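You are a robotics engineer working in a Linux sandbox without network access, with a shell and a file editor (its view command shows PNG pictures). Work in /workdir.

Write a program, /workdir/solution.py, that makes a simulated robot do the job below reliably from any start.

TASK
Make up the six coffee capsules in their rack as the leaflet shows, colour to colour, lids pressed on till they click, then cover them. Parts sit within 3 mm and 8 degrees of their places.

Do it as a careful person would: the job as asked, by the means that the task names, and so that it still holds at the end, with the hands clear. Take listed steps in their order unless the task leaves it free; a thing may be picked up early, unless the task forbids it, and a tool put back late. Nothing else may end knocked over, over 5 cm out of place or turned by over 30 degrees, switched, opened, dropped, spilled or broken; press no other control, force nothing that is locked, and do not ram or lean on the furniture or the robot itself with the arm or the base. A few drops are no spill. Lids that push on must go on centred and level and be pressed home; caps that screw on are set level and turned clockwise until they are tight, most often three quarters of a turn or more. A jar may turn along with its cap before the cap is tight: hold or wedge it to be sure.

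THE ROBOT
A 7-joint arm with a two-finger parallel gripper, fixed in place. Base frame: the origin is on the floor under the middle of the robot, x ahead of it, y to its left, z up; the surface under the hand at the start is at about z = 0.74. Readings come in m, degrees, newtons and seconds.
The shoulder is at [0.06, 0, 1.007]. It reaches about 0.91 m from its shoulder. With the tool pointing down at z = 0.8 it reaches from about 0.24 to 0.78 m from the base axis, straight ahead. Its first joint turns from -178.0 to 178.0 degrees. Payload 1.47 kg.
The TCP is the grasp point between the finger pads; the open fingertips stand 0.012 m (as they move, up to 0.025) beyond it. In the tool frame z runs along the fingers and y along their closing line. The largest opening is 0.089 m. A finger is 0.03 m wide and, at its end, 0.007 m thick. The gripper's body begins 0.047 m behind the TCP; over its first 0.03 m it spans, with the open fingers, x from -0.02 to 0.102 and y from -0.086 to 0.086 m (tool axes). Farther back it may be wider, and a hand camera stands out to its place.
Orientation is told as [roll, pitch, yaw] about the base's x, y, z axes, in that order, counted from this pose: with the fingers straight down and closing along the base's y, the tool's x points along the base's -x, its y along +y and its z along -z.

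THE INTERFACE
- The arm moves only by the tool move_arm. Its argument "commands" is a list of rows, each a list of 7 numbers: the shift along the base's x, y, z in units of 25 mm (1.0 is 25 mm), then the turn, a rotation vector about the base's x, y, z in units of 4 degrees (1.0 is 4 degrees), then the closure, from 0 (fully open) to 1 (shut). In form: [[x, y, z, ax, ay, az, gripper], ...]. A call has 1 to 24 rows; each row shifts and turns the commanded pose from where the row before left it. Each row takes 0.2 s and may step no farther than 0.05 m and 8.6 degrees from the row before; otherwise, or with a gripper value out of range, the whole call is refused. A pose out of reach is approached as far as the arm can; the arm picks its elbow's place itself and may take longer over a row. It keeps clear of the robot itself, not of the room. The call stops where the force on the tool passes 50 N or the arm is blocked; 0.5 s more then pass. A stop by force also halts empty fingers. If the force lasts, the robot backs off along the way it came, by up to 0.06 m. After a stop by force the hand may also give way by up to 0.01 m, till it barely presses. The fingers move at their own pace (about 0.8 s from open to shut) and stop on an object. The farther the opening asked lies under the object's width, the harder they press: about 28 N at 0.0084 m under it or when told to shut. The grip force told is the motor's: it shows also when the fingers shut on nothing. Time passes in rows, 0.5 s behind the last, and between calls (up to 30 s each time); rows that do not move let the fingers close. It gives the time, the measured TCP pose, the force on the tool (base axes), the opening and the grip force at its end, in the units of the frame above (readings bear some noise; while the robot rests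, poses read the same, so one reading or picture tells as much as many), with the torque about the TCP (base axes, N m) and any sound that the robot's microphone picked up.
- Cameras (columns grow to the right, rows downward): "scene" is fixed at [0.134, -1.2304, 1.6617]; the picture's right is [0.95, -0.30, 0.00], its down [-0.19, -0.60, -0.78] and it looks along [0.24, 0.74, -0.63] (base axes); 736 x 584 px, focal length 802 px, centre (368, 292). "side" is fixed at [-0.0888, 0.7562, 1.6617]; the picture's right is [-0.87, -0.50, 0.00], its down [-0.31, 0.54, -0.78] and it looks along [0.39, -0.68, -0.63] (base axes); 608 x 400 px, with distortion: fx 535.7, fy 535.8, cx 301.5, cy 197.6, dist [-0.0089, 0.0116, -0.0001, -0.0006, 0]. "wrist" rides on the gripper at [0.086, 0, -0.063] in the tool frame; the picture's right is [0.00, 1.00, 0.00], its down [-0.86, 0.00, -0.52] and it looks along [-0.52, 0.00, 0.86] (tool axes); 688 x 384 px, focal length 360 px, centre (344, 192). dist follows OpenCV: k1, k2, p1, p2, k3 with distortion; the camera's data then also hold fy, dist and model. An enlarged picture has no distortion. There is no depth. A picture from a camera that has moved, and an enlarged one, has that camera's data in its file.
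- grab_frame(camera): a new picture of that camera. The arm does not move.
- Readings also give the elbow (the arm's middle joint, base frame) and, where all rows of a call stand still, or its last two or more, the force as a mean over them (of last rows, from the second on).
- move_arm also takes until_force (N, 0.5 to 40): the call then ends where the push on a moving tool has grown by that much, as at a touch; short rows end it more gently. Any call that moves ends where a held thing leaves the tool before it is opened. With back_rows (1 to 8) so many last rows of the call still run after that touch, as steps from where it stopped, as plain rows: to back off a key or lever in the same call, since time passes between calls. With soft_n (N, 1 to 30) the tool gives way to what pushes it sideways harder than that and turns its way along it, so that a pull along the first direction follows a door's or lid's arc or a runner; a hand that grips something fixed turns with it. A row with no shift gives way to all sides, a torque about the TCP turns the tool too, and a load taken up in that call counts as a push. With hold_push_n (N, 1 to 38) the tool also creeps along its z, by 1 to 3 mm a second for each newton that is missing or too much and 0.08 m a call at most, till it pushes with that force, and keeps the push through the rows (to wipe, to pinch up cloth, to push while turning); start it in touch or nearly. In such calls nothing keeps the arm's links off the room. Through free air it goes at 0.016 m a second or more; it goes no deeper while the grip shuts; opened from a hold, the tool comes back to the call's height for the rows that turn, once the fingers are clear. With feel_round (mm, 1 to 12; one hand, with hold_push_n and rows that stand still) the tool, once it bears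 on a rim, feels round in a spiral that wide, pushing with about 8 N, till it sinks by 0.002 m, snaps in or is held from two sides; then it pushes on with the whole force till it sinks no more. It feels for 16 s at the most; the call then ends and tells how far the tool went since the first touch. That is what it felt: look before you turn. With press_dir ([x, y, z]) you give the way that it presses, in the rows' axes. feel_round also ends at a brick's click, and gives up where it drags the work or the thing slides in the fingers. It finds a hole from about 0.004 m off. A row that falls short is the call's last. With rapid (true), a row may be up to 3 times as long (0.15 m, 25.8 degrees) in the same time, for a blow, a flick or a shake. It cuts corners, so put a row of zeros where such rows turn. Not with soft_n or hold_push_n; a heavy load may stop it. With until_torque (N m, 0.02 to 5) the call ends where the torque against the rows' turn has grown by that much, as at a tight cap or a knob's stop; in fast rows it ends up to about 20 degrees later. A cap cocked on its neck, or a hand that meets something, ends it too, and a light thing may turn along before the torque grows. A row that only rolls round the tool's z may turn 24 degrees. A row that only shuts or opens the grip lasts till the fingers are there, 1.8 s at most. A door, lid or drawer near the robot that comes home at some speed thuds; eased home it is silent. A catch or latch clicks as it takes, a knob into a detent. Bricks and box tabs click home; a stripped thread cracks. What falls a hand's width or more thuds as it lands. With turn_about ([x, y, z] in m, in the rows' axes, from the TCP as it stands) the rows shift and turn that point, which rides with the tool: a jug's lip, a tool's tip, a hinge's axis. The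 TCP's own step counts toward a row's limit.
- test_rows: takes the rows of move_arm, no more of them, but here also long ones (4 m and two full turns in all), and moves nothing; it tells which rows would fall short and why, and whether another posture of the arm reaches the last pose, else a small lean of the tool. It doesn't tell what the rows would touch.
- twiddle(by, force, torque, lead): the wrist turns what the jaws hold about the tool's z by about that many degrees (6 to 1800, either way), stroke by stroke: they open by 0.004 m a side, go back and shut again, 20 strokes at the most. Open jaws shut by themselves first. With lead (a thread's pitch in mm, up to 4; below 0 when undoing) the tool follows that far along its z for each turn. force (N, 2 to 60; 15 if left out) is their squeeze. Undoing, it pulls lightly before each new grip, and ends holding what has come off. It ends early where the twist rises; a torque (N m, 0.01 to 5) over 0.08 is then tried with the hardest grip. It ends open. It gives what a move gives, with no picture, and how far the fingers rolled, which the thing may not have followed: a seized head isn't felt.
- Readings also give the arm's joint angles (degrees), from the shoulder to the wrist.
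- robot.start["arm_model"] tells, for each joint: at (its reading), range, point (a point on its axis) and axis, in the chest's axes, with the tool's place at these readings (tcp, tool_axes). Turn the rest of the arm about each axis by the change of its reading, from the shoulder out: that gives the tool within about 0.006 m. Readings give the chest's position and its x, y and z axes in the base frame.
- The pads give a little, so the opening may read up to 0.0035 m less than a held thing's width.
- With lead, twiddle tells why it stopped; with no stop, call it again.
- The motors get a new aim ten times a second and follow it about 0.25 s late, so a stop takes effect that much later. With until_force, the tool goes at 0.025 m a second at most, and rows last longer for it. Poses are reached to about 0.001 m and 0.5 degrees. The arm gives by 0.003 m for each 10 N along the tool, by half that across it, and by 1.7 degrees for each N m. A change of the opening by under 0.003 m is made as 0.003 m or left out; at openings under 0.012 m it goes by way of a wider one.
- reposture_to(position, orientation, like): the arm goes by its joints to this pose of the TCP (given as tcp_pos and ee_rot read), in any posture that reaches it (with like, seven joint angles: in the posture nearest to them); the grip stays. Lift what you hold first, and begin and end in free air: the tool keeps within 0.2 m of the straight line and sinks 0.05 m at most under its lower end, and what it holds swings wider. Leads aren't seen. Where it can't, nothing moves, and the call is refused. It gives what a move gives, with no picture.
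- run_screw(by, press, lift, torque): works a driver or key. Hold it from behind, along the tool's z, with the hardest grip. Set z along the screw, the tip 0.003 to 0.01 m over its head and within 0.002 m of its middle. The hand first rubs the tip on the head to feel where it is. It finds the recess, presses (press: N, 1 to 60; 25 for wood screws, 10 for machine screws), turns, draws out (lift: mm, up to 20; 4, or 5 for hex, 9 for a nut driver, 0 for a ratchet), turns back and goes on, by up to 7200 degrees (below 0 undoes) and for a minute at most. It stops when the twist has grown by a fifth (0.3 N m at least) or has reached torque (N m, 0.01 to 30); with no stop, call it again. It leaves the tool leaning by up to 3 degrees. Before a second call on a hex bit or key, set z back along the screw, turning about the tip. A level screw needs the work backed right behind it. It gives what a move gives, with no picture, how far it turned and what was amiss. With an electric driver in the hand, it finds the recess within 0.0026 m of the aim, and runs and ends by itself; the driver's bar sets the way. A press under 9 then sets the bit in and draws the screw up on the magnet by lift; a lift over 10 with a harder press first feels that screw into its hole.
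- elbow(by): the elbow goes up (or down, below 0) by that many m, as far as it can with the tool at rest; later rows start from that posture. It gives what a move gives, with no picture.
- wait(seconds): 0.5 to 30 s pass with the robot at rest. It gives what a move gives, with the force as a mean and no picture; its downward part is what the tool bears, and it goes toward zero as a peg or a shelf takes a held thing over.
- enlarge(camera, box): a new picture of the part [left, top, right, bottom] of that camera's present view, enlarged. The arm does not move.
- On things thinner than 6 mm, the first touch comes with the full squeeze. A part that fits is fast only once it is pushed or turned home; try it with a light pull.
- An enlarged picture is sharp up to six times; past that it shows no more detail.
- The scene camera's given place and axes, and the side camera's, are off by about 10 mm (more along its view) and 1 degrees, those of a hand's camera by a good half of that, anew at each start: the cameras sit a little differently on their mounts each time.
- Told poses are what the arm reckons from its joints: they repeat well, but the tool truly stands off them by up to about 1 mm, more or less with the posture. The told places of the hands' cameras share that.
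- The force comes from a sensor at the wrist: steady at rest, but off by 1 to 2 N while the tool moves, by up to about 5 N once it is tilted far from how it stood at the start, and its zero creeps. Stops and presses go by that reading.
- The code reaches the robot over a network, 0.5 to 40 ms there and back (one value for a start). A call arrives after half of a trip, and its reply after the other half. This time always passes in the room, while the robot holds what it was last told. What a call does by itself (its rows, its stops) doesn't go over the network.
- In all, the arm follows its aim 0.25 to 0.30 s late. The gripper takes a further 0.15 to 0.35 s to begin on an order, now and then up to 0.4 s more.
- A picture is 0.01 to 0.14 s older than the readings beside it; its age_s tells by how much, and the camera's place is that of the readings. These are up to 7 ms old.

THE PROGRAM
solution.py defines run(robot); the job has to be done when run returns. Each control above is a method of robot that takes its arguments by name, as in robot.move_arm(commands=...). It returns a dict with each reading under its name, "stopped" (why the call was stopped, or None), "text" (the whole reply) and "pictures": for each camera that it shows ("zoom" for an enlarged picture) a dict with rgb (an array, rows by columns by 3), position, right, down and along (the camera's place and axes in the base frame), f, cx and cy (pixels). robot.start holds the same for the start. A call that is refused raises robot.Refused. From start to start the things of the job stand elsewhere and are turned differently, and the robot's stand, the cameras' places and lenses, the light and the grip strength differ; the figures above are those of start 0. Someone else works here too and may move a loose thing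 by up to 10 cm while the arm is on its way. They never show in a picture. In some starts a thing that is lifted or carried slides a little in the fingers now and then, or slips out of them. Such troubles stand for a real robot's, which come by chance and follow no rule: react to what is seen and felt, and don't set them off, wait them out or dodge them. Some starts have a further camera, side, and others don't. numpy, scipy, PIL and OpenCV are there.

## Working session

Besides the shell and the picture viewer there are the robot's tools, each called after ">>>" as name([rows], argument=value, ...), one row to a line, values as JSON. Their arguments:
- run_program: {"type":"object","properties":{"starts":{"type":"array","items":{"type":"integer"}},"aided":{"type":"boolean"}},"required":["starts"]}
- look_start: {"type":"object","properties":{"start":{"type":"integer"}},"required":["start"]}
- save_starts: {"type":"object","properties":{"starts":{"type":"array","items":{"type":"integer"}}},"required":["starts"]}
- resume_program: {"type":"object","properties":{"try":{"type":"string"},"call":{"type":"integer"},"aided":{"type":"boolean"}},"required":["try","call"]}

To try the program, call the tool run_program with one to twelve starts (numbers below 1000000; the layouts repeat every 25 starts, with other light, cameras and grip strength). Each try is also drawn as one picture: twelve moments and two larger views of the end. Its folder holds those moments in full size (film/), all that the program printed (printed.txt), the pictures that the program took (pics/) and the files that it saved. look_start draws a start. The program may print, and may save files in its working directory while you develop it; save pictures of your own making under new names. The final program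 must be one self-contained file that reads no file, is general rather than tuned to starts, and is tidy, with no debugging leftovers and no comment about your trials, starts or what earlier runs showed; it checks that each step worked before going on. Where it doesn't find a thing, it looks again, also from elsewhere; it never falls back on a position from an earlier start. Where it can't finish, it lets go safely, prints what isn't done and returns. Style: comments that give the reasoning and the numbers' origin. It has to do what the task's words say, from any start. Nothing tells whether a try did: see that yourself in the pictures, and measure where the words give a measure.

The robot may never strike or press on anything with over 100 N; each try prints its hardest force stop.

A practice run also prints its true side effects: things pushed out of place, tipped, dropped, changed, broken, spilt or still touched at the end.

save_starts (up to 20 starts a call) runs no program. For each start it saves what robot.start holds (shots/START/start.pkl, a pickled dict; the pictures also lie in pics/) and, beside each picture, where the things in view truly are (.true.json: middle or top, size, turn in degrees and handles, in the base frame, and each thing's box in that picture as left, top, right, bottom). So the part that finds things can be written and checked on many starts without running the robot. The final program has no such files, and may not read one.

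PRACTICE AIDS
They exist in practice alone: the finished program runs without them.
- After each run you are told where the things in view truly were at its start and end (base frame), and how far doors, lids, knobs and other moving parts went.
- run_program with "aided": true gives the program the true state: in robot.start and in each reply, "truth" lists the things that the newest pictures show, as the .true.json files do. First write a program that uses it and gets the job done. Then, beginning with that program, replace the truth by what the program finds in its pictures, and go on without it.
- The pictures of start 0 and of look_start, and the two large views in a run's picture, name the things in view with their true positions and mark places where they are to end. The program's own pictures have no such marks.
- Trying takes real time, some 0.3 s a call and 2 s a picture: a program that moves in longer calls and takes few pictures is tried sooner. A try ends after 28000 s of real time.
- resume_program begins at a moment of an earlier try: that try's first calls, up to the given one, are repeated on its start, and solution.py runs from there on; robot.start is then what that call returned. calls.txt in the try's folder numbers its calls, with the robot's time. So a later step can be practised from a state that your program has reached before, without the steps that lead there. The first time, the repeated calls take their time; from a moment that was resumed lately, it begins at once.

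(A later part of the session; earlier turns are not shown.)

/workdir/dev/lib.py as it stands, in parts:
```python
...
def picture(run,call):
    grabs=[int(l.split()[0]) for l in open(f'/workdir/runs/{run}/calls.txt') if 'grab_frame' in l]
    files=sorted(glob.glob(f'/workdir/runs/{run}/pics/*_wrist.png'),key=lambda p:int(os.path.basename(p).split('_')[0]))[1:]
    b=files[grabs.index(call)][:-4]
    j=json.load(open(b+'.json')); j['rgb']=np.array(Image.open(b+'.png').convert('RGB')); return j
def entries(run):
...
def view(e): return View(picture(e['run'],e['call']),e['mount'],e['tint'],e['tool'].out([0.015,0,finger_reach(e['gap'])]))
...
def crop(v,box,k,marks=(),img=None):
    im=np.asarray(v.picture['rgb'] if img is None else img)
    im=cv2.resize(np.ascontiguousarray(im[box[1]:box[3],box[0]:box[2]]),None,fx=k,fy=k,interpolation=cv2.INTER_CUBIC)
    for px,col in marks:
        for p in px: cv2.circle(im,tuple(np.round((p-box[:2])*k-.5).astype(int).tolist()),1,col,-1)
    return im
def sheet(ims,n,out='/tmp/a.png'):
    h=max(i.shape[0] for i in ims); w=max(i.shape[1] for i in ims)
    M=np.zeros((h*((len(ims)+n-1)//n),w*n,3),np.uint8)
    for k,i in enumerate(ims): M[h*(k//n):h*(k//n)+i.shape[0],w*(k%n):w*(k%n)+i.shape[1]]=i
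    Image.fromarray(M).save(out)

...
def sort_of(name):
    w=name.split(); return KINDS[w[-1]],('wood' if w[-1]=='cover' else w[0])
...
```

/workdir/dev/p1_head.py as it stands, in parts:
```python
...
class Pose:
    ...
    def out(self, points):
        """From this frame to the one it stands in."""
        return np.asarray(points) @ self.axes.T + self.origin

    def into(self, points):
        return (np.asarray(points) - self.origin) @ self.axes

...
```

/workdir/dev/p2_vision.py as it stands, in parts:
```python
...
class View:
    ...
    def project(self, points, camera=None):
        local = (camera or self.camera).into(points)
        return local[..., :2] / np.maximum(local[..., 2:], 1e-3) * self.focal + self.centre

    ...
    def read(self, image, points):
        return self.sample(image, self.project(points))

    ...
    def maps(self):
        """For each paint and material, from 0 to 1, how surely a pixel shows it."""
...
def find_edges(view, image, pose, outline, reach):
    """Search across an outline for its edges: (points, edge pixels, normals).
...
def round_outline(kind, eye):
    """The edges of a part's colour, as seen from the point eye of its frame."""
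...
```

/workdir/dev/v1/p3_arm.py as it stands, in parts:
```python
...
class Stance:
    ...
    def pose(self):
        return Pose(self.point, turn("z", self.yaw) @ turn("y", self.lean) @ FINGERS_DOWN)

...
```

>>> run_program(starts=[6,7,8,9,10,11], aided=true)

```text
start 6: the program ran to its end; ended at 652 s after 526 calls; force stops 0; side effects: none; picture: runs/017_start6/film.png
truly, at the start (base frame, m): red capsule cup middle [0.224, 0.351, 0.753], turned -98.0 degrees; red coffee pad middle [0.352, 0.509, 0.749], turned 33.0 degrees; red capsule cup middle [0.302, 0.568, 0.753], turned -15.0 degrees; red coffee pad middle [0.106, 0.466, 0.749], turned -171.0 degrees; gold capsule cup middle [0.35, 0.8, 0.753], turned 33.0 degrees; gold coffee pad middle [0.263, 0.466, 0.749], turned -19.0 degrees; gold capsule cup middle [0.08, 0.716, 0.753], turned -103.0 degrees; gold coffee pad middle [0.256, 0.402, 0.749], turned -51.0 degrees; teal capsule cup middle [0.321, 0.249, 0.753], turned 10.0 degrees; teal coffee pad middle [0.115, 0.597, 0.749], turned 156.0 degrees; teal capsule cup middle [0.279, 0.667, 0.753], turned 74.0 degrees; teal coffee pad middle [0.252, 0.726, 0.749], turned 132.0 degrees; clear cover middle [0.616, 0.25, 0.769], turned -137.0 degrees; red capsule lid middle [0.412, 0.233, 0.745], turned 14.0 degrees; red capsule lid middle [0.773, 0.15, 0.745], turned -37.0 degrees; gold capsule lid middle [0.492, 0.121, 0.745], turned 125.0 degrees
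truly, at the end (base frame, m): red capsule cup middle [0.431, 0.453, 0.763], turned -112.0 degrees; red coffee pad middle [0.389, 0.411, 0.78], turned 32.0 degrees; red capsule cup middle [0.389, 0.411, 0.763], turned -28.0 degrees; red coffee pad middle [0.431, 0.452, 0.763], turned 151.0 degrees; gold capsule cup middle [0.435, 0.364, 0.763], turned 30.0 degrees; gold coffee pad middle [0.436, 0.364, 0.763], turned -39.0 degrees; gold capsule cup middle [0.477, 0.407, 0.763], turned -149.0 degrees; gold coffee pad middle [0.477, 0.407, 0.763], turned -71.0 degrees; teal capsule cup middle [0.524, 0.36, 0.763], turned 4.0 degrees; teal coffee pad middle [0.115, 0.597, 0.749], turned 156.0 degrees; teal capsule cup middle [0.481, 0.318, 0.763], turned 39.0 degrees; teal coffee pad middle [0.252, 0.726, 0.749], turned 132.0 degrees; clear cover middle [0.616, 0.25, 0.769], turned -137.0 degrees; red capsule lid middle [0.412, 0.233, 0.745], turned 14.0 degrees; red capsule lid middle [0.773, 0.15, 0.745], turned -37.0 degrees; gold capsule lid middle [0.492, 0.121, 0.745], turned 125.0 degrees
Setback: the arm stopped on its way (stopped in row 5: the held thing left the tool; the commanded pose is now the measured one).
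Setback: a red pad is nowhere to be seen.
Setback: a red pad is nowhere to be seen.
Setback: a red pad is nowhere to be seen.
Setback: a red pad is nowhere to be seen.
Setback: a red pad is nowhere to be seen.
Setback: a red pad is nowhere to be seen.
Setback: a red pad is nowhere to be seen.
Setback: a red pad is nowhere to be seen.
Setback: a red pad is nowhere to be seen.
Not done: teal pad, teal pad, red pad, teal lid, gold lid, red lid, teal lid, gold lid, red lid, cover

start 7: the program ran to its end; ended at 841 s after 613 calls; force stops 0; side effects: none; picture: runs/017_start7/film.png
truly, at the start (base frame, m): red capsule cup middle [0.221, 0.372, 0.753], turned 68.0 degrees; red coffee pad middle [0.167, 0.328, 0.749], turned 162.0 degrees; red capsule cup middle [0.235, 0.567, 0.753], turned 77.0 degrees; red coffee pad middle [0.291, 0.537, 0.749], turned 41.0 degrees; gold capsule cup middle [0.37, 0.193, 0.753], turned 9.0 degrees; gold coffee pad middle [0.366, 0.483, 0.749], turned -46.0 degrees; gold capsule cup middle [0.415, 0.673, 0.753], turned 66.0 degrees; gold coffee pad middle [0.475, 0.44, 0.749], turned -33.0 degrees; teal capsule cup middle [0.427, 0.496, 0.753], turned -172.0 degrees; teal coffee pad middle [0.161, 0.472, 0.749], turned -36.0 degrees; teal capsule cup middle [0.099, 0.66, 0.753], turned -78.0 degrees; teal coffee pad middle [0.2, 0.431, 0.749], turned -63.0 degrees; clear cover middle [0.8, 0.187, 0.769], turned 116.0 degrees; red capsule lid middle [0.568, 0.031, 0.745], turned -100.0 degrees; red capsule lid middle [0.273, 0.235, 0.745], turned 176.0 degrees; gold capsule lid middle [0.487, 0.047, 0.745], turned 158.0 degrees
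truly, at the end (base frame, m): red capsule cup middle [0.432, 0.383, 0.763], turned 47.0 degrees; red coffee pad middle [0.431, 0.383, 0.763], turned 133.0 degrees; red capsule cup middle [0.39, 0.341, 0.763], turned 56.0 degrees; red coffee pad middle [0.389, 0.341, 0.763], turned 22.0 degrees; gold capsule cup middle [0.477, 0.335, 0.763], turned 21.0 degrees; gold coffee pad middle [0.476, 0.335, 0.763], turned -67.0 degrees; gold capsule cup middle [0.436, 0.294, 0.763], turned 146.0 degrees; gold coffee pad middle [0.437, 0.294, 0.763], turned -40.0 degrees; teal capsule cup middle [0.525, 0.29, 0.763], turned 166.0 degrees; teal coffee pad middle [0.482, 0.246, 0.763], turned -81.0 degrees; teal capsule cup middle [0.482, 0.246, 0.763], turned -132.0 degrees; teal coffee pad middle [0.526, 0.29, 0.763], turned -115.0 degrees; clear cover middle [0.456, 0.316, 0.779], turned 134.0 degrees; red capsule lid middle [0.39, 0.341, 0.775], turned -58.0 degrees; red capsule lid middle [0.432, 0.383, 0.775], turned 173.0 degrees; gold capsule lid middle [0.477, 0.335, 0.775], turned -170.0 degrees
Setback: the teal cup does not go into its place.
Setback: the gold cup does not go into its place.
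Setback: the arm stopped on its way (stopped in row 13: the held thing left the tool; the commanded pose is now the measured one).
Setback: the gold cup does not go into its place.
Done.

start 8: the program ran to its end; ended at 627 s after 497 calls; force stops 0; side effects: none; picture: runs/017_start8/film.png
truly, at the start (base frame, m): red capsule cup middle [0.392, 0.51, 0.753], turned 54.0 degrees; red coffee pad middle [0.464, 0.573, 0.749], turned -30.0 degrees; red capsule cup middle [0.29, 0.472, 0.753], turned -126.0 degrees; red coffee pad middle [0.302, 0.66, 0.749], turned -57.0 degrees; gold capsule cup middle [0.338, 0.415, 0.753], turned -135.0 degrees; gold coffee pad middle [0.308, 0.372, 0.749], turned -40.0 degrees; gold capsule cup middle [0.31, 0.745, 0.753], turned 110.0 degrees; gold coffee pad middle [0.198, 0.465, 0.749], turned 96.0 degrees; teal capsule cup middle [0.209, 0.687, 0.753], turned 38.0 degrees; teal coffee pad middle [0.258, 0.397, 0.749], turned -51.0 degrees; teal capsule cup middle [0.237, 0.332, 0.753], turned 96.0 degrees; teal coffee pad middle [0.358, 0.614, 0.749], turned -2.0 degrees; clear cover middle [0.67, 0.226, 0.769], turned 52.0 degrees; red capsule lid middle [0.622, 0.017, 0.745], turned -123.0 degrees; red capsule lid middle [0.623, 0.409, 0.745], turned 123.0 degrees; gold capsule lid middle [0.566, 0.124, 0.745], turned 142.0 degrees
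truly, at the end (base frame, m): red capsule cup middle [0.425, 0.376, 0.763], turned 42.0 degrees; red coffee pad middle [0.466, 0.417, 0.763], turned -37.0 degrees; red capsule cup middle [0.466, 0.418, 0.763], turned -144.0 degrees; red coffee pad middle [0.424, 0.375, 0.763], turned -124.0 degrees; gold capsule cup middle [0.512, 0.371, 0.763], turned -153.0 degrees; gold coffee pad middle [0.511, 0.371, 0.763], turned -62.0 degrees; gold capsule cup middle [0.47, 0.328, 0.763], turned 78.0 degrees; gold coffee pad middle [0.471, 0.328, 0.763], turned 62.0 degrees; teal capsule cup middle [0.517, 0.282, 0.763], turned -3.0 degrees; teal coffee pad middle [0.56, 0.324, 0.763], turned -84.0 degrees; teal capsule cup middle [0.56, 0.324, 0.763], turned 66.0 degrees; teal coffee pad middle [0.517, 0.281, 0.763], turned -28.0 degrees; clear cover middle [0.491, 0.35, 0.779], turned 135.0 degrees; red capsule lid middle [0.466, 0.418, 0.775], turned -79.0 degrees; red capsule lid middle [0.425, 0.376, 0.775], turned 127.0 degrees; gold capsule lid middle [0.47, 0.328, 0.775], turned 147.0 degrees
Setback: the arm stopped on its way (stopped in row 5: the held thing left the tool; the commanded pose is now the measured one).
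Setback: the fingers missed the red pad.
Done.

start 9: the program ran to its end; ended at 556 s after 449 calls; force stops 0; side effects: none; picture: runs/017_start9/film.png
truly, at the start (base frame, m): red capsule cup middle [0.387, 0.506, 0.753], turned -23.0 degrees; red coffee pad middle [0.466, 0.365, 0.749], turned -121.0 degrees; red capsule cup middle [0.394, 0.415, 0.753], turned 119.0 degrees; red coffee pad middle [0.592, 0.232, 0.749], turned 173.0 degrees; gold capsule cup middle [0.394, 0.211, 0.753], turned 84.0 degrees; gold coffee pad middle [0.33, -0.034, 0.749], turned 161.0 degrees; gold capsule cup middle [0.364, 0.084, 0.753], turned -139.0 degrees; gold coffee pad middle [0.535, 0.46, 0.749], turned 140.0 degrees; teal capsule cup middle [0.623, 0.094, 0.753], turned 26.0 degrees; teal coffee pad middle [0.618, 0.306, 0.749], turned -140.0 degrees; teal capsule cup middle [0.433, 0.287, 0.753], turned -77.0 degrees; teal coffee pad middle [0.585, 0.393, 0.749], turned -29.0 degrees; clear cover middle [0.67, -0.211, 0.769], turned -84.0 degrees; red capsule lid middle [0.518, -0.225, 0.745], turned 63.0 degrees; red capsule lid middle [0.33, 0.199, 0.745], turned -76.0 degrees; gold capsule lid middle [0.467, -0.148, 0.745], turned 137.0 degrees
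truly, at the end (base frame, m): red capsule cup middle [0.466, 0.116, 0.763], turned -64.0 degrees; red coffee pad middle [0.524, 0.116, 0.763], turned -156.0 degrees; red capsule cup middle [0.524, 0.116, 0.763], turned 81.0 degrees; red coffee pad middle [0.467, 0.116, 0.763], turned 139.0 degrees; gold capsule cup middle [0.465, 0.05, 0.763], turned 57.0 degrees; gold coffee pad middle [0.524, 0.05, 0.763], turned 176.0 degrees; gold capsule cup middle [0.525, 0.05, 0.763], turned -149.0 degrees; gold coffee pad middle [0.465, 0.05, 0.763], turned 111.0 degrees; teal capsule cup middle [0.466, -0.016, 0.763], turned -114.0 degrees; teal coffee pad middle [0.526, -0.016, 0.763], turned -170.0 degrees; teal capsule cup middle [0.526, -0.016, 0.763], turned -116.0 degrees; teal coffee pad middle [0.466, -0.016, 0.763], turned -67.0 degrees; clear cover middle [0.496, 0.049, 0.779], turned -89.0 degrees; red capsule lid middle [0.466, 0.116, 0.775], turned 106.0 degrees; red capsule lid middle [0.524, 0.116, 0.775], turned -98.0 degrees; gold capsule lid middle [0.465, 0.05, 0.775], turned 166.0 degrees
Setback: the fingers missed the teal pad.
Done.

start 10: the program ran to its end; ended at 548 s after 444 calls; force stops 0; side effects: none; picture: runs/017_start10/film.png
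truly, at the start (base frame, m): red capsule cup middle [0.571, 0.373, 0.753], turned 31.0 degrees; red coffee pad middle [0.298, 0.279, 0.749], turned -64.0 degrees; red capsule cup middle [0.241, 0.418, 0.753], turned 151.0 degrees; red coffee pad middle [0.062, 0.449, 0.749], turned 91.0 degrees; gold capsule cup middle [0.354, 0.353, 0.753], turned 7.0 degrees; gold coffee pad middle [0.129, 0.389, 0.749], turned -69.0 degrees; gold capsule cup middle [0.263, 0.531, 0.753], turned 102.0 degrees; gold coffee pad middle [0.514, 0.467, 0.749], turned -151.0 degrees; teal capsule cup middle [0.376, 0.521, 0.753], turned -85.0 degrees; teal coffee pad middle [0.163, 0.47, 0.749], turned 162.0 degrees; teal capsule cup middle [0.28, 0.373, 0.753], turned 151.0 degrees; teal coffee pad middle [0.403, 0.589, 0.749], turned 76.0 degrees; clear cover middle [0.81, 0.171, 0.769], turned -59.0 degrees; red capsule lid middle [0.644, 0.29, 0.745], turned -108.0 degrees; red capsule lid middle [0.634, 0.093, 0.745], turned 93.0 degrees; gold capsule lid middle [0.418, 0.082, 0.745], turned -120.0 degrees
truly, at the end (base frame, m): red capsule cup middle [0.423, 0.304, 0.763], turned 34.0 degrees; red coffee pad middle [0.467, 0.349, 0.763], turned -71.0 degrees; red capsule cup middle [0.467, 0.348, 0.763], turned 124.0 degrees; red coffee pad middle [0.423, 0.305, 0.763], turned 42.0 degrees; gold capsule cup middle [0.513, 0.301, 0.763], turned -10.0 degrees; gold coffee pad middle [0.514, 0.302, 0.763], turned -109.0 degrees; gold capsule cup middle [0.47, 0.258, 0.763], turned 65.0 degrees; gold coffee pad middle [0.47, 0.258, 0.763], turned -138.0 degrees; teal capsule cup middle [0.517, 0.211, 0.763], turned -119.0 degrees; teal coffee pad middle [0.559, 0.254, 0.763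], turned 107.0 degrees; teal capsule cup middle [0.559, 0.254, 0.763], turned 89.0 degrees; teal coffee pad middle [0.516, 0.21, 0.763], turned 35.0 degrees; clear cover middle [0.492, 0.279, 0.779], turned -45.0 degrees; red capsule lid middle [0.423, 0.304, 0.775], turned -94.0 degrees; red capsule lid middle [0.467, 0.348, 0.775], turned 124.0 degrees; gold capsule lid middle [0.47, 0.258, 0.775], turned -100.0 degrees
Setback: the fingers missed the gold cup.
Done.

start 11: the program ran to its end; ended at 672 s after 527 calls; force stops 0; side effects: none; picture: runs/017_start11/film.png
truly, at the start (base frame, m): red capsule cup middle [0.47, 0.2, 0.753], turned -46.0 degrees; red coffee pad middle [0.547, 0.226, 0.749], turned -19.0 degrees; red capsule cup middle [0.401, 0.145, 0.753], turned -18.0 degrees; red coffee pad middle [0.371, 0.376, 0.749], turned 33.0 degrees; gold capsule cup middle [0.616, 0.396, 0.753], turned -73.0 degrees; gold coffee pad middle [0.372, -0.112, 0.749], turned 67.0 degrees; gold capsule cup middle [0.358, 0.015, 0.753], turned 146.0 degrees; gold coffee pad middle [0.671, 0.211, 0.749], turned -50.0 degrees; teal capsule cup middle [0.513, 0.509, 0.753], turned 53.0 degrees; teal coffee pad middle [0.607, 0.168, 0.749], turned -1.0 degrees; teal capsule cup middle [0.796, 0.27, 0.753], turned 169.0 degrees; teal coffee pad middle [0.541, 0.386, 0.749], turned -127.0 degrees; clear cover middle [0.638, -0.354, 0.769], turned 113.0 degrees; red capsule lid middle [0.472, -0.192, 0.745], turned -59.0 degrees; red capsule lid middle [0.397, -0.259, 0.745], turned 157.0 degrees; gold capsule lid middle [0.49, -0.3, 0.745], turned -7.0 degrees
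truly, at the end (base frame, m): red capsule cup middle [0.575, 0.066, 0.763], turned -115.0 degrees; red coffee pad middle [0.514, 0.066, 0.763], turned -35.0 degrees; red capsule cup middle [0.515, 0.067, 0.763], turned -32.0 degrees; red coffee pad middle [0.575, 0.066, 0.763], turned -4.0 degrees; gold capsule cup middle [0.516, 0.0, 0.763], turned -105.0 degrees; gold coffee pad middle [0.574, -0.001, 0.763], turned 94.0 degrees; gold capsule cup middle [0.575, 0.0, 0.763], turned 162.0 degrees; gold coffee pad middle [0.517, 0.0, 0.763], turned -66.0 degrees; teal capsule cup middle [0.576, -0.065, 0.763], turned -2.0 degrees; teal coffee pad middle [0.576, -0.065, 0.763], turned -23.0 degrees; teal capsule cup middle [0.514, -0.066, 0.763], turned 101.0 degrees; teal coffee pad middle [0.514, -0.065, 0.763], turned -175.0 degrees; clear cover middle [0.545, 0.001, 0.779], turned 90.0 degrees; red capsule lid middle [0.515, 0.067, 0.775], turned -29.0 degrees; red capsule lid middle [0.575, 0.066, 0.775], turned -159.0 degrees; gold capsule lid middle [0.575, 0.0, 0.775], turned 28.0 degrees
Setback: the fingers missed the gold cup.
Setback: the red cup does not go into its place.
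Setback: the red cup has left the fingers.
Setback: the teal cup has left the fingers.
Setback: the arm stopped on its way (stopped in row 11: the held thing left the tool; the commanded pose is now the measured one).
Done.
```

```bash
cd /workdir/runs/017_start6 && grep -B6 -A22 -m1 "TROUBLE" dev.txt | cut -c1-170; echo; cd ..; grep -h "touch.*cup\|eased.*cup\|TROUBLE" 017_start7/dev.txt 017_start11/dev.txt | cut -c1-120
```

```text
[226] saw red pad (0.9, array([0.3513, 0.509 , 0.7485])) mouth -0.06
[226]    stance [60.215, 0.587, 0.776, 180.0, 0.0] cost 0.0 room 0.024
[230]    truth pick: off [-0.3  0.5  1.5] tilt 0
[230] load 0.95 shift [-0.1  0.   0. ] yaw 0.0
[231]    stance [51.354, 0.526, 0.843, 180.0, 0.2] cost 0.0 room 0.042
[231] track 5 room 0.032
[232] TROUBLE the arm stopped on its way (stopped in row 5: the held thing left the tool; the commanded pose is now the measured one) (tool in rack [-30.  66.  81.])
[232] == search red pad
[232]    stance [51.325, 0.533, 0.929, 180.0, 0.0] cost 0.0 room 0.127
[235] hints 
[235]    stance [46.193, 0.52, 1.029, 85.132, 0.0] cost 1.4 room 0.227
[238] hints 
[238]    stance [56.456, 0.52, 1.029, 274.868, 0.0] cost 1.4 room 0.228
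[241] hints 
[244] hints 
[246] hints 
[248] hints 
[250] hints 
[252] hints 
[254] hints 
[256] hints 
[259] hints 
[261] hints 
[263] hints 
[265] hints 
[267] hints 
[269] hints 
[271] hints 
[271] TROUBLE a red pad is nowhere to be seen (tool in rack [-285. -472.  358.])

[55] touch gold cup short 10.4 of 12.0
[56] eased gold cup short 9.0 force [0.2 0.1 4.6]
[61] touch gold cup short 11.0 of 12.0
[62] eased gold cup short 0.0 force [ 0.6 -0.5  4.6]
[78] touch red cup short 11.2 of 12.0
[79] eased red cup short -0.0 force [-0.3  0.4  1.9]
[95] touch red cup short 10.9 of 12.0
[96] eased red cup short -0.2 force [-0.3  0.   0. ]
[112] touch teal cup short 11.9 of 12.0
[113] eased teal cup short 11.7 force [-0.6 -0.8  5.6]
[118] touch teal cup short 10.3 of 12.0
[119] eased teal cup short 8.8 force [ 0.  -0.7  4.2]
[120] TROUBLE the teal cup does not go into its place (tool in rack [ 29. -66.  83.])
[144] touch teal cup short 10.6 of 12.0
[145] eased teal cup short 0.0 force [ 0.3 -0.6  4.5]
[162] touch teal cup short 0.1 of 12.0
[195] touch gold cup short 11.9 of 12.0
[196] eased gold cup short 9.3 force [-0.4 -1.1  4.3]
[201] touch gold cup short 8.3 of 12.0
[202] eased gold cup short 4.8 force [-0.1  0.2  3.6]
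[203] TROUBLE the gold cup does not go into its place (tool in rack [-29.  -0.  86.])
[224] TROUBLE the arm stopped on its way (stopped in row 13: the held thing left the tool; the commanded pose is now the
[261] touch gold cup short 9.1 of 12.0
[262] eased gold cup short 6.9 force [-1.1  0.5  3.9]
[266] touch gold cup short 7.9 of 12.0
[267] eased gold cup short 5.8 force [-1.   0.4  3.1]
[268] TROUBLE the gold cup does not go into its place (tool in rack [-31.   0.  84.])
[320] touch gold cup short 0.5 of 12.0
[49] TROUBLE the fingers missed the gold cup (tool in rack [-187.   15.   98.])
[64] touch gold cup short 10.3 of 12.0
[65] eased gold cup short -0.4 force [0.4 0.3 4.8]
[81] touch red cup short 9.0 of 12.0
[82] eased red cup short 7.2 force [-0.3  0.2  4. ]
[87] touch red cup short 9.7 of 12.0
[88] eased red cup short 7.9 force [-0.2  0.1  4.3]
[89] TROUBLE the red cup does not go into its place (tool in rack [29. 66. 84.])
[91] TROUBLE the red cup has left the fingers (tool in rack [-32. 301.  35.])
[107] touch red cup short 0.7 of 12.0
[123] touch red cup short -0.4 of 12.0
[140] touch teal cup short 10.8 of 12.0
[141] eased teal cup short -0.2 force [0.5 0.9 4.3]
[157] touch gold cup short -0.6 of 12.0
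[189] TROUBLE the teal cup has left the fingers (tool in rack [-30. -66.  44.])
[227] touch teal cup short 10.9 of 12.0
[228] eased teal cup short -0.1 force [ 0.  -0.4  3.9]
[257] TROUBLE the arm stopped on its way (stopped in row 11: the held thing left the tool; the commanded pose is now the
```

```bash
cd /workdir/dev && cat > t_s.py <<'E'
exec(open('/workdir/dev/lib.py').read())
run=sys.argv[1]; calls=[int(c) for c in sys.argv[2].split(',')]; k=float(sys.argv[3]) if len(sys.argv)>3 else 1
E={e['call']:e for e in entries(run)}
ims=[]
for c in calls:
    v=view(E[c])
    if k==1: ims.append(np.asarray(v.picture['rgb']))
    else:
        w,h=int(344/k*2/2),int(192/k*2/2)
        cy=int(sys.argv[4]) if len(sys.argv)>4 else 192
        ims.append(crop(v,np.array([344-w,max(cy-h,0),344+w,max(cy-h,0)+2*h]),k))
sheet(ims,2)
E
python3 - <<'E'
exec(open('/workdir/dev/lib.py').read())
print([(e['call'],e['tag']) for e in entries('017_start6') if 225<e['call']<300])
E
```

```text
[(226, 'confirm'), (230, 'pick'), (235, 'looks_at'), (238, 'looks_at'), (241, 'looks_at'), (244, 'sweep'), (246, 'sweep'), (248, 'sweep'), (250, 'sweep'), (252, 'sweep'), (254, 'sweep'), (256, 'sweep'), (259, 'sweep'), (261, 'sweep'), (263, 'sweep'), (265, 'sweep'), (267, 'sweep'), (269, 'sweep'), (271, 'sweep'), (274, 'sweep'), (276, 'sweep'), (278, 'sweep'), (280, 'sweep'), (282, 'sweep'), (284, 'sweep'), (286, 'sweep'), (289, 'sweep'), (291, 'sweep'), (293, 'sweep'), (295, 'sweep'), (297, 'sweep'), (299, 'sweep')]
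```

```bash
cd /workdir/dev && python3 t_s.py 017_start6 235,238,241,230 2 160; python3 - <<'E'
exec(open('/workdir/dev/lib.py').read())
e=[e for e in entries('017_start6') if e['call']==235][0]
print([t for t in e['truth'] if 'red' in t['name']])
E
```

```text
[{'name': 'red capsule cup', 'centre': [0.431, 0.453, 0.763], 'size': [0.033, 0.033, 0.026], 'yaw': -112.0, 'tilt': 0, 'foot_top_z': [0.75, 0.776]}, {'name': 'red coffee pad', 'centre': [0.389, 0.411, 0.78], 'size': [0.025, 0.025, 0.019], 'yaw': 32.0, 'tilt': 50, 'foot_top_z': [0.76, 0.799]}, {'name': 'red capsule cup', 'centre': [0.389, 0.411, 0.763], 'size': [0.033, 0.033, 0.026], 'yaw': -28.0, 'tilt': 0, 'foot_top_z': [0.75, 0.776]}, {'name': 'red coffee pad', 'centre': [0.431, 0.452, 0.763], 'size': [0.025, 0.025, 0.019], 'yaw': 151.0, 'tilt': 0, 'foot_top_z': [0.754, 0.773]}, {'name': 'red capsule lid', 'centre': [0.412, 0.233, 0.745], 'size': [0.04, 0.04, 0.01], 'yaw': 14.0, 'tilt': 0, 'foot_top_z': [0.74, 0.75]}, {'name': 'red capsule lid', 'centre': [0.773, 0.15, 0.745], 'size': [0.04, 0.04, 0.01], 'yaw': -37.0, 'tilt': 0, 'foot_top_z': [0.74, 0.75]}]
```

View /tmp/a.png

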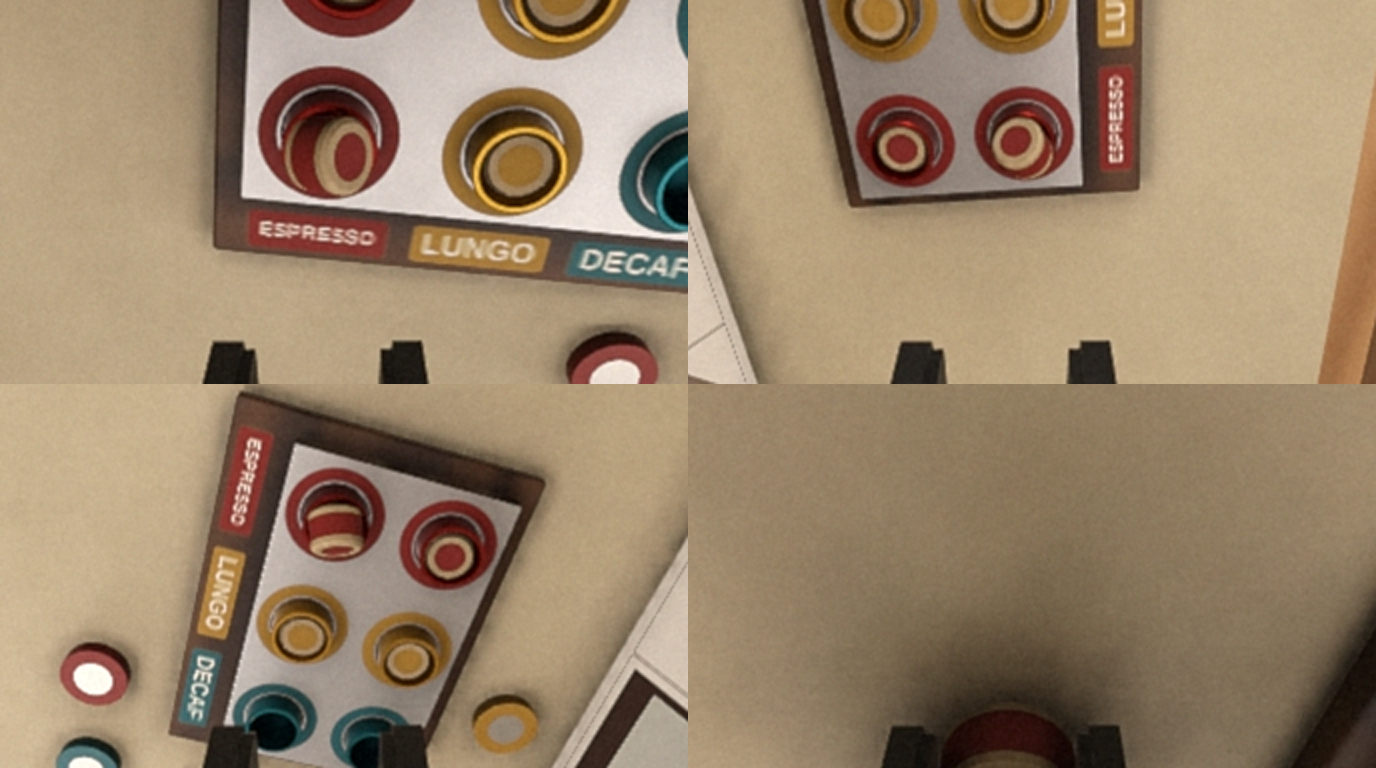

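```bash
cd /workdir/runs/017_start7 && sed -n 3,110p dev.txt | grep -v "stance\|track\|saw\|survey" | cut -c1-150; sed -n '/^\[52\]/,/^\[63\]/p' calls_dev.txt | cut -c1-260
```

```text
[28] cal (8, np.float64(0.3462540924487753)) top 0.7618 rack [0.4565 0.3151 0.7618] 44.89 mount [ 0.9  2.4 10.4  4.9 -9.5 -6.1] tint [185.32 163.3  13
[43] == take gold cup True
[50]    truth pick: off [-0.9 -0.   0.4] tilt 0
[50] load 0.58 shift [0.1 0.  0. ] yaw 0.0
[53]    truth insert: off [-0.8  0.   0.2] tilt 0
[53] load 0.54 shift [0. 0. 0.] yaw 0.0
[53] rack 0.63 [-0.3 -0.8  0. ] -0.03
[55] touch gold cup short 10.4 of 12.0
[56] eased gold cup short 9.0 force [0.2 0.1 4.6]
[58]    truth insert: off [-1.  -0.4  0.9] tilt 0
[58] load 0.58 shift [0.  0.  0.3] yaw 0.0
[58] rack 0.64 [-0.3  0.4  0. ] 0.04
[61] touch gold cup short 11.0 of 12.0
[62] eased gold cup short 0.0 force [ 0.6 -0.5  4.6]
[66] placed gold cup 0.79
[66] == take red cup True
[73]    truth pick: off [-0.2  0.5  0.4] tilt 0
[73] load 0.44 shift [0.7 0.  0. ] yaw 0.0
[76]    truth insert: off [-1.   0.3  0.5] tilt 0
[76] load 0.35 shift [0.  0.  0.2] yaw 0.0
[76] rack 0.68 [ 0.6 -1.   0. ] -0.04
[78] touch red cup short 11.2 of 12.0
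[79] eased red cup short -0.0 force [-0.3  0.4  1.9]
[83] placed red cup 0.82
[83] == take red cup True
[90]    truth pick: off [-0.1 -0.   0.4] tilt 0
[90] load 0.63 shift [1. 0. 0.] yaw 0.0
[93]    truth insert: off [-1.1  0.7  0.3] tilt 1
[93] load 0.23 shift [ 0.   0.  -0.2] yaw 0.0
[93] rack 0.84 [0.2 0.4 0. ] 0.03
[95] touch red cup short 10.9 of 12.0
[96] eased red cup short -0.2 force [-0.3  0.   0. ]
[100] placed red cup 0.82
[100] == take teal cup True
[107]    truth pick: off [-0.3 -0.2  0.4] tilt 0
[107] load 0.63 shift [0.7 0.  0. ] yaw 0.0
[110]    truth insert: off [-1.1  0.1  0.1] tilt 0
[110] load 0.40 shift [0.  0.  0.1] yaw 0.0
[110] rack 0.72 [-0.6  0.7  0. ] -0.05
[112] touch teal cup short 11.9 of 12.0
[113] eased teal cup short 11.7 force [-0.6 -0.8  5.6]
[115]    truth insert: off [-1.   0.6  0.3] tilt 0
[115] load 0.42 shift [ 0.   0.  -0.1] yaw 0.0
[115] rack 0.77 [-0.   0.1  0. ] 0.02
[118] touch teal cup short 10.3 of 12.0
[119] eased teal cup short 8.8 force [ 0.  -0.7  4.2]
[120] TROUBLE the teal cup does not go into its place (tool in rack [ 29. -66.  83.])
[129] rack 1.00 [0.5 1.  0. ] 0.07
[129] == search teal cup
[132] == take teal cup True
[139]    truth pick: off [-0.7  0.1  0.4] tilt 0
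[139] load 0.44 shift [0.8 0.  0. ] yaw 0.0
[142]    truth insert: off [-0.7 -0.1  0. ] tilt 0
[142] load 0.48 shift [0.  0.  0.2] yaw 0.0
[142] rack 0.75 [-0.6 -0.9  0. ] -0.06
[144] touch teal cup short 10.6 of 12.0
[145] eased teal cup short 0.0 force [ 0.3 -0.6  4.5]
[149] placed teal cup 0.77
[149] == take teal cup True
[156]    truth pick: off [-0.1  0.3  0.4] tilt 0
[156] load 0.60 shift [ 0.9 -0.   0. ] yaw 0.0
[160]    truth insert: off [-0.8  0.4 -0.5] tilt 0
[160] load 0.37 shift [ 0.   0.  -0.5] yaw 0.0
[160] rack 0.81 [-0.2 -0.3  0. ] -0.03
[162] touch teal cup short 0.1 of 12.0
[166] placed teal cup 0.85
[166] == take gold cup True
[173]    truth pick: off [-0.3  0.5  0.4] tilt 0
[173] load 0.35 shift [ 0.5 -0.   0. ] yaw 0.0
[52] t 70.4 rows 22 {} p [0.4774, 0.3366, 0.8478] rot [0.1, -0.1, -140.9] F [0.2, -0.2, -0.2] gap 0.0326 15.0 q [25.6, 21.2, 14.5, 110.7, -7.0, 49.0, 4.6] []
[54] t 72.9 rows 9 {'until_force': 4} p [0.4775, 0.3356, 0.8049] rot [0.1, -0.1, -140.9] F [0.1, -0.3, -0.1] gap 0.0326 15.5 q [26.1, 25.5, 13.6, 112.4, -8.6, 43.2, 5.7] []
[55] t 74.8 rows 11 {'until_force': 4} p [0.4774, 0.3354, 0.8002] rot [0.1, -0.1, -140.9] F [0.2, 0.1, -0.3] gap 0.0326 15.5 q [26.2, 26.0, 13.5, 112.5, -8.8, 42.6, 5.8] ['stopped in row 7: the force on the tool changed by as much as was asked; the commanded p
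[56] t 77.8 rows 12 {'hold_push_n': 5} p [0.4771, 0.3357, 0.7988] rot [0.2, 0.2, -140.9] F [0.2, 0.1, 4.6] gap 0.0326 14.7 q [26.3, 26.0, 13.3, 112.8, -9.1, 42.0, 6.1] []
[57] t 79.5 rows 5 {} p [0.4766, 0.334, 0.8441] rot [-0.2, -0.1, -140.9] F [0.0, 0.0, 0.0] gap 0.0326 15.3 q [25.2, 21.2, 14.6, 111.4, -6.8, 48.4, 4.3] []
[59] t 80.4 rows 1 {} p [0.4769, 0.336, 0.8474] rot [-0.1, -0.1, -140.9] F [0.3, 0.1, -0.5] gap 0.0326 14.6 q [25.3, 21.2, 14.6, 110.8, -6.8, 49.0, 4.4] []
[60] t 83.4 rows 9 {'until_force': 4} p [0.4772, 0.3359, 0.806] rot [-0.2, -0.2, -140.9] F [0.2, -0.2, 0.0] gap 0.0323 16.8 q [25.9, 25.5, 13.8, 112.2, -8.3, 43.5, 5.4] []
[61] t 85.2 rows 11 {'until_force': 4} p [0.4774, 0.3358, 0.8005] rot [-0.2, -0.2, -140.9] F [0.1, 0.1, -0.3] gap 0.032 16.0 q [26.0, 26.1, 13.7, 112.2, -8.5, 42.8, 5.6] ['stopped in row 6: the force on the tool changed by as much as was asked; the commanded p
[62] t 88.2 rows 12 {'hold_push_n': 5} p [0.4771, 0.3355, 0.7895] rot [0.3, 0.2, -141.0] F [0.6, -0.5, 4.6] gap 0.032 15.9 q [26.5, 27.0, 13.1, 113.0, -9.5, 40.7, 6.4] []
[63] t 90.0 rows 1 {} p [0.4767, 0.3343, 0.7867] rot [-0.2, -0.2, -140.9] F [0.0, 0.1, 0.2] gap 0.0425 0.1 q [26.1, 27.4, 13.3, 112.9, -9.1, 40.8, 5.9] []
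```

```bash
cd /workdir/runs && for r in 015_start0 016_start{1,2,3,4,5} 017_start{6,7,8,9,10,11}; do python3 -c "
import json;j=json.load(open('$r/pics/000_wrist.json'));print('$r',{k:j[k] for k in j if k in('f','fy','cx','cy','dist','model')}, end=' ')"; grep " cal " $r/dev.txt | sed 's/rack.*mount/mount/; s/tint.*//; s/np.float64//' | cut -c1-100; done
cd /workdir/dev; cat > t_held.py <<'E'
exec(open('/workdir/dev/lib.py').read())
ims=[]
for run,calls in (('017_start7',(73,76,107,110)),('017_start11',(79,85)),):
    E={e['call']:e for e in entries(run)}
    for c in calls:
        e=E[c]; v=view(e); pose=e['tool']@e['held']; kind,col=sort_of(e['name'])
        o=round_outline(kind,pose.into(v.camera.origin))
        p=v.project(pose.out(kind.middle)).astype(int)
        box=np.array([p[0]-70,p[1]-70,p[0]+70,p[1]+50])
        pts,ed,n=find_edges(v,v.maps[col],pose,o,0.002)
        ims.append(crop(v,box,3,[(v.project(pose.out(o.points)),(255,255,255)),(ed,(0,255,0))]))
sheet(ims,3)
E
python3 t_held.py
```

```text
015_start0 {'f': 360.3, 'cx': 344.0, 'cy': 192.0} [26] cal (8, (0.2410591174158298)) top 0.7620 mount [ 3.2 -4.3 -6.7  4.9 -4.6  6.9] 
016_start1 {'f': 360.3, 'cx': 344.0, 'cy': 192.0} [28] cal (8, (0.29089004413171915)) top 0.7618 mount [ 7.5 -2.9 -5.6  5.5 -3.7 11.4] 
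016_start2 {'f': 360.3, 'cx': 344.0, 'cy': 192.0} [26] cal (8, (0.18856491162446642)) top 0.7627 mount [-2.7  5.4  9.2 -0.4  1.2 -1.4] 
016_start3 {'f': 360.3, 'cx': 344.0, 'cy': 192.0} [28] cal (8, (0.133841305511972)) top 0.7616 mount [ 1.2 -2.9 -4.  -3.2 -3.6  3.2] 
016_start4 {'f': 360.3, 'cx': 344.0, 'cy': 192.0} [26] cal (8, (0.17806880510955694)) top 0.7621 mount [-0.  -2.7 -6.7 -5.9 -4.7 -0.6] 
016_start5 {'f': 360.3, 'cx': 344.0, 'cy': 192.0} [30] cal (8, (0.1484042125615238)) top 0.7618 mount [ 3.1 -2.9 -4.3  1.4 -6.4  0.7] 
017_start6 {'f': 360.3, 'cx': 344.0, 'cy': 192.0} [30] cal (8, (0.1765993527825952)) top 0.7612 mount [  5.5  -1.4  -9.3 -10.6   3.3  -0.3] 
017_start7 {'f': 360.3, 'cx': 344.0, 'cy': 192.0} [28] cal (8, (0.3462540924487753)) top 0.7618 mount [ 0.9  2.4 10.4  4.9 -9.5 -6.1] 
017_start8 {'f': 360.3, 'cx': 344.0, 'cy': 192.0} [26] cal (8, (0.17199476521150647)) top 0.7613 mount [  3.4   1.6   7.5  -8.5   4.3 -11.8] 
017_start9 {'f': 360.3, 'cx': 344.0, 'cy': 192.0} [37] cal (8, (0.15542776551331428)) top 0.7616 mount [-0.9 -2.4 -1.9  9.8 -0.  -2.7] 
017_start10 {'f': 360.3, 'cx': 344.0, 'cy': 192.0} [26] cal (8, (0.22423443845426466)) top 0.7622 mount [  4.1  -3.1  -4.4 -13.6  11.1  16.5] 
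017_start11 {'f': 360.3, 'cx': 344.0, 'cy': 192.0} [26] cal (8, (0.13243474419033713)) top 0.7608 mount [-2.5  0.9  4.4 15.5 -1.9 -4.3] Traceback (most recent call last):
  File "/workdir/dev/t_held.py", line 6, in <module>
    e=E[c]; v=view(e); pose=e['tool']@e['held']; kind,col=sort_of(e['name'])
      ~^^^
KeyError: 85
```

View /tmp/a.png

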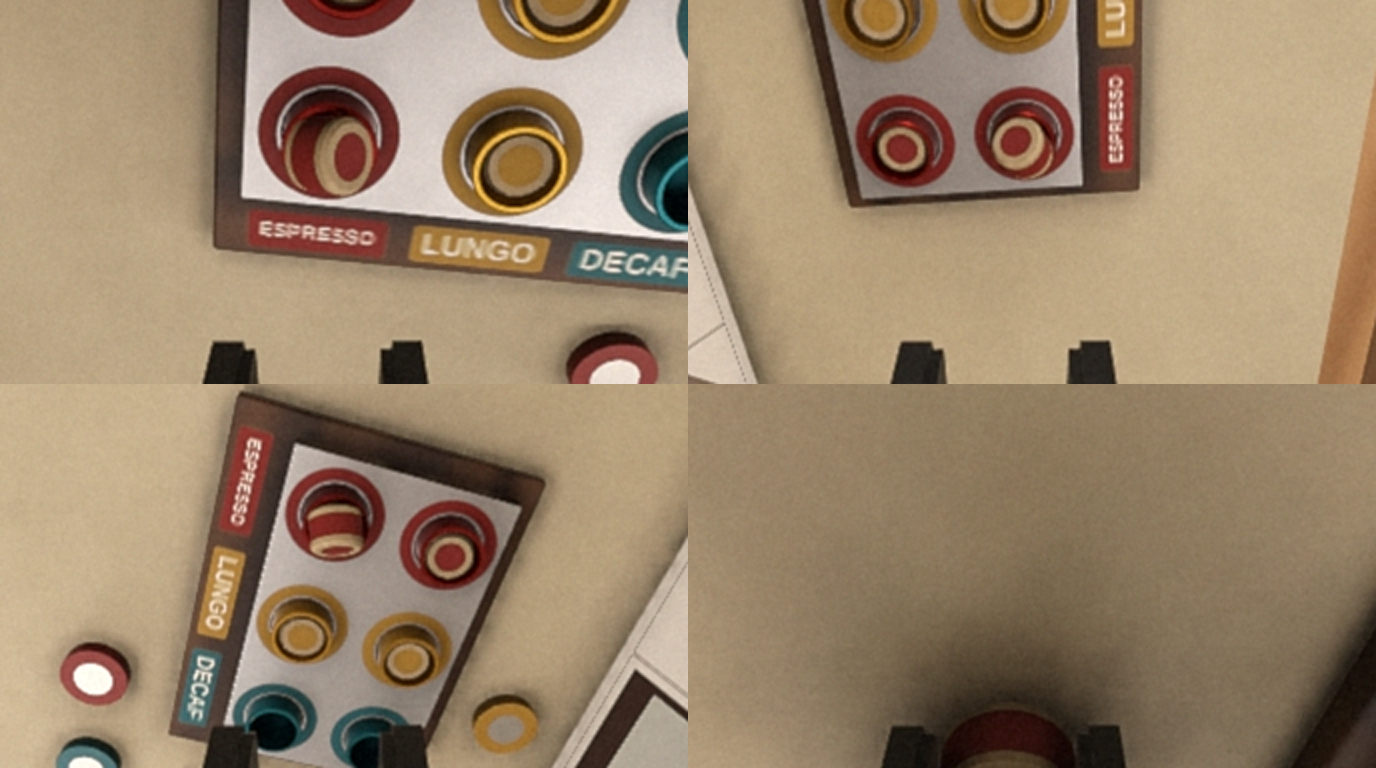

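```bash
cd /workdir/dev; sed -i 's/(79,85)/(79,84)/' t_held.py; python3 t_held.py; grep -h "dist" /workdir/runs/*/pics/*wrist.json | head -2;  sed -n '/^\[7[0-9]\]/,/^\[92\]/p' ../runs/017_start11/dev.txt | grep -v "stance\|track\|saw" | cut -c1-130;  sed -n '/^\[80\]/,/^\[92\]/p' ../runs/017_start11/calls_dev.txt | cut -c1-150
```

```text
[76]    truth pick: off [-0.7  1.1  1.4] tilt 0
[76] load 0.87 shift [ 0.3 -0.   0. ] yaw 0.0
[79]    truth insert: off [-1.   1.2  1.4] tilt 0
[79] load 0.71 shift [0. 0. 0.] yaw 0.0
[79] rack 0.78 [ 0. -0.  0.] -0.01
[81] touch red cup short 9.0 of 12.0
[82] eased red cup short 7.2 force [-0.3  0.2  4. ]
[84]    truth insert: off [-1.2  0.5  2.2] tilt 4
[84] load 0.56 shift [ 0.   0.  -0.5] yaw 0.0
[84] rack 0.78 [-0. -0.  0.] -0.00
[87] touch red cup short 9.7 of 12.0
[88] eased red cup short 7.9 force [-0.2  0.1  4.3]
[89] TROUBLE the red cup does not go into its place (tool in rack [29. 66. 84.])
[91] TROUBLE the red cup has left the fingers (tool in rack [-32. 301.  35.])
[92] == search red cup
[80] t 96.3 rows 9 {'until_force': 4} p [0.575, 0.0676, 0.8061] rot [0.0, -0.3, -172.4] F [0.1, 0.4, -0.1] gap 0.0324 18.6 q [-2.1, 22.6, 10.1, 116.1,
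[81] t 98.3 rows 11 {'until_force': 4} p [0.5747, 0.0675, 0.7981] rot [0.0, -0.3, -172.4] F [-0.1, 0.1, 0.0] gap 0.0324 18.2 q [-2.0, 23.5, 9.9, 116.3
[82] t 101.3 rows 12 {'hold_push_n': 5} p [0.5734, 0.0676, 0.7963] rot [0.1, 0.0, -172.4] F [-0.3, 0.2, 4.0] gap 0.0321 17.8 q [-2.0, 23.3, 9.9, 117.0
[83] t 103.0 rows 6 {} p [0.5731, 0.0672, 0.8431] rot [-0.3, -0.4, -172.4] F [0.1, 0.4, -0.2] gap 0.0321 18.0 q [-2.7, 18.4, 10.7, 115.2, -4.2, 47.2, 
[85] t 103.8 rows 1 {} p [0.5746, 0.0677, 0.8476] rot [-0.3, -0.4, -172.4] F [0.5, 0.1, -0.2] gap 0.0321 17.9 q [-2.7, 18.2, 10.7, 114.6, -4.1, 47.9, 
[86] t 106.1 rows 9 {'until_force': 4} p [0.575, 0.0671, 0.8049] rot [-0.3, -0.4, -172.4] F [0.2, 0.0, -0.1] gap 0.0321 17.7 q [-2.2, 22.8, 10.0, 116.
[87] t 108.0 rows 11 {'until_force': 4} p [0.5748, 0.0674, 0.7993] rot [-0.3, -0.5, -172.4] F [-1.1, -0.2, 0.2] gap 0.0321 17.7 q [-2.1, 23.4, 9.9, 11
[88] t 111.0 rows 12 {'hold_push_n': 5} p [0.5731, 0.0674, 0.7975] rot [-0.4, -0.2, -172.7] F [-0.2, 0.1, 4.3] gap 0.0321 18.2 q [-2.1, 23.3, 9.9, 116
[89] t 112.5 rows 5 {} p [0.5736, 0.0674, 0.8445] rot [0.0, -0.5, -172.7] F [-0.2, 0.1, -0.3] gap 0.0321 17.7 q [-2.2, 18.4, 10.3, 115.0, -4.3, 47.5, 
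[90] t 115.5 rows 12 {} p [0.5112, 0.3001, 0.846] rot [0.1, -0.1, -146.3] F [0.2, 0.1, -0.5] gap 0.0321 18.1 q [15.3, 23.1, 20.1, 109.2, -10.3, 49.7, 
[91] t 118.0 rows 12 {'until_force': 4} p [0.5113, 0.3022, 0.7954] rot [0.0, -0.3, -146.3] F [0.5, 0.5, -0.1] gap 0.0289 0.0 q [16.6, 28.5, 18.6, 110.
[92] t 119.0 rows 2 {} p [0.5107, 0.3021, 0.8338] rot [0.0, -0.2, -146.3] F [0.1, 0.2, -0.1] gap 0.0289 0.0 q [15.8, 24.4, 19.8, 109.4, -10.8, 48.1, 7
```

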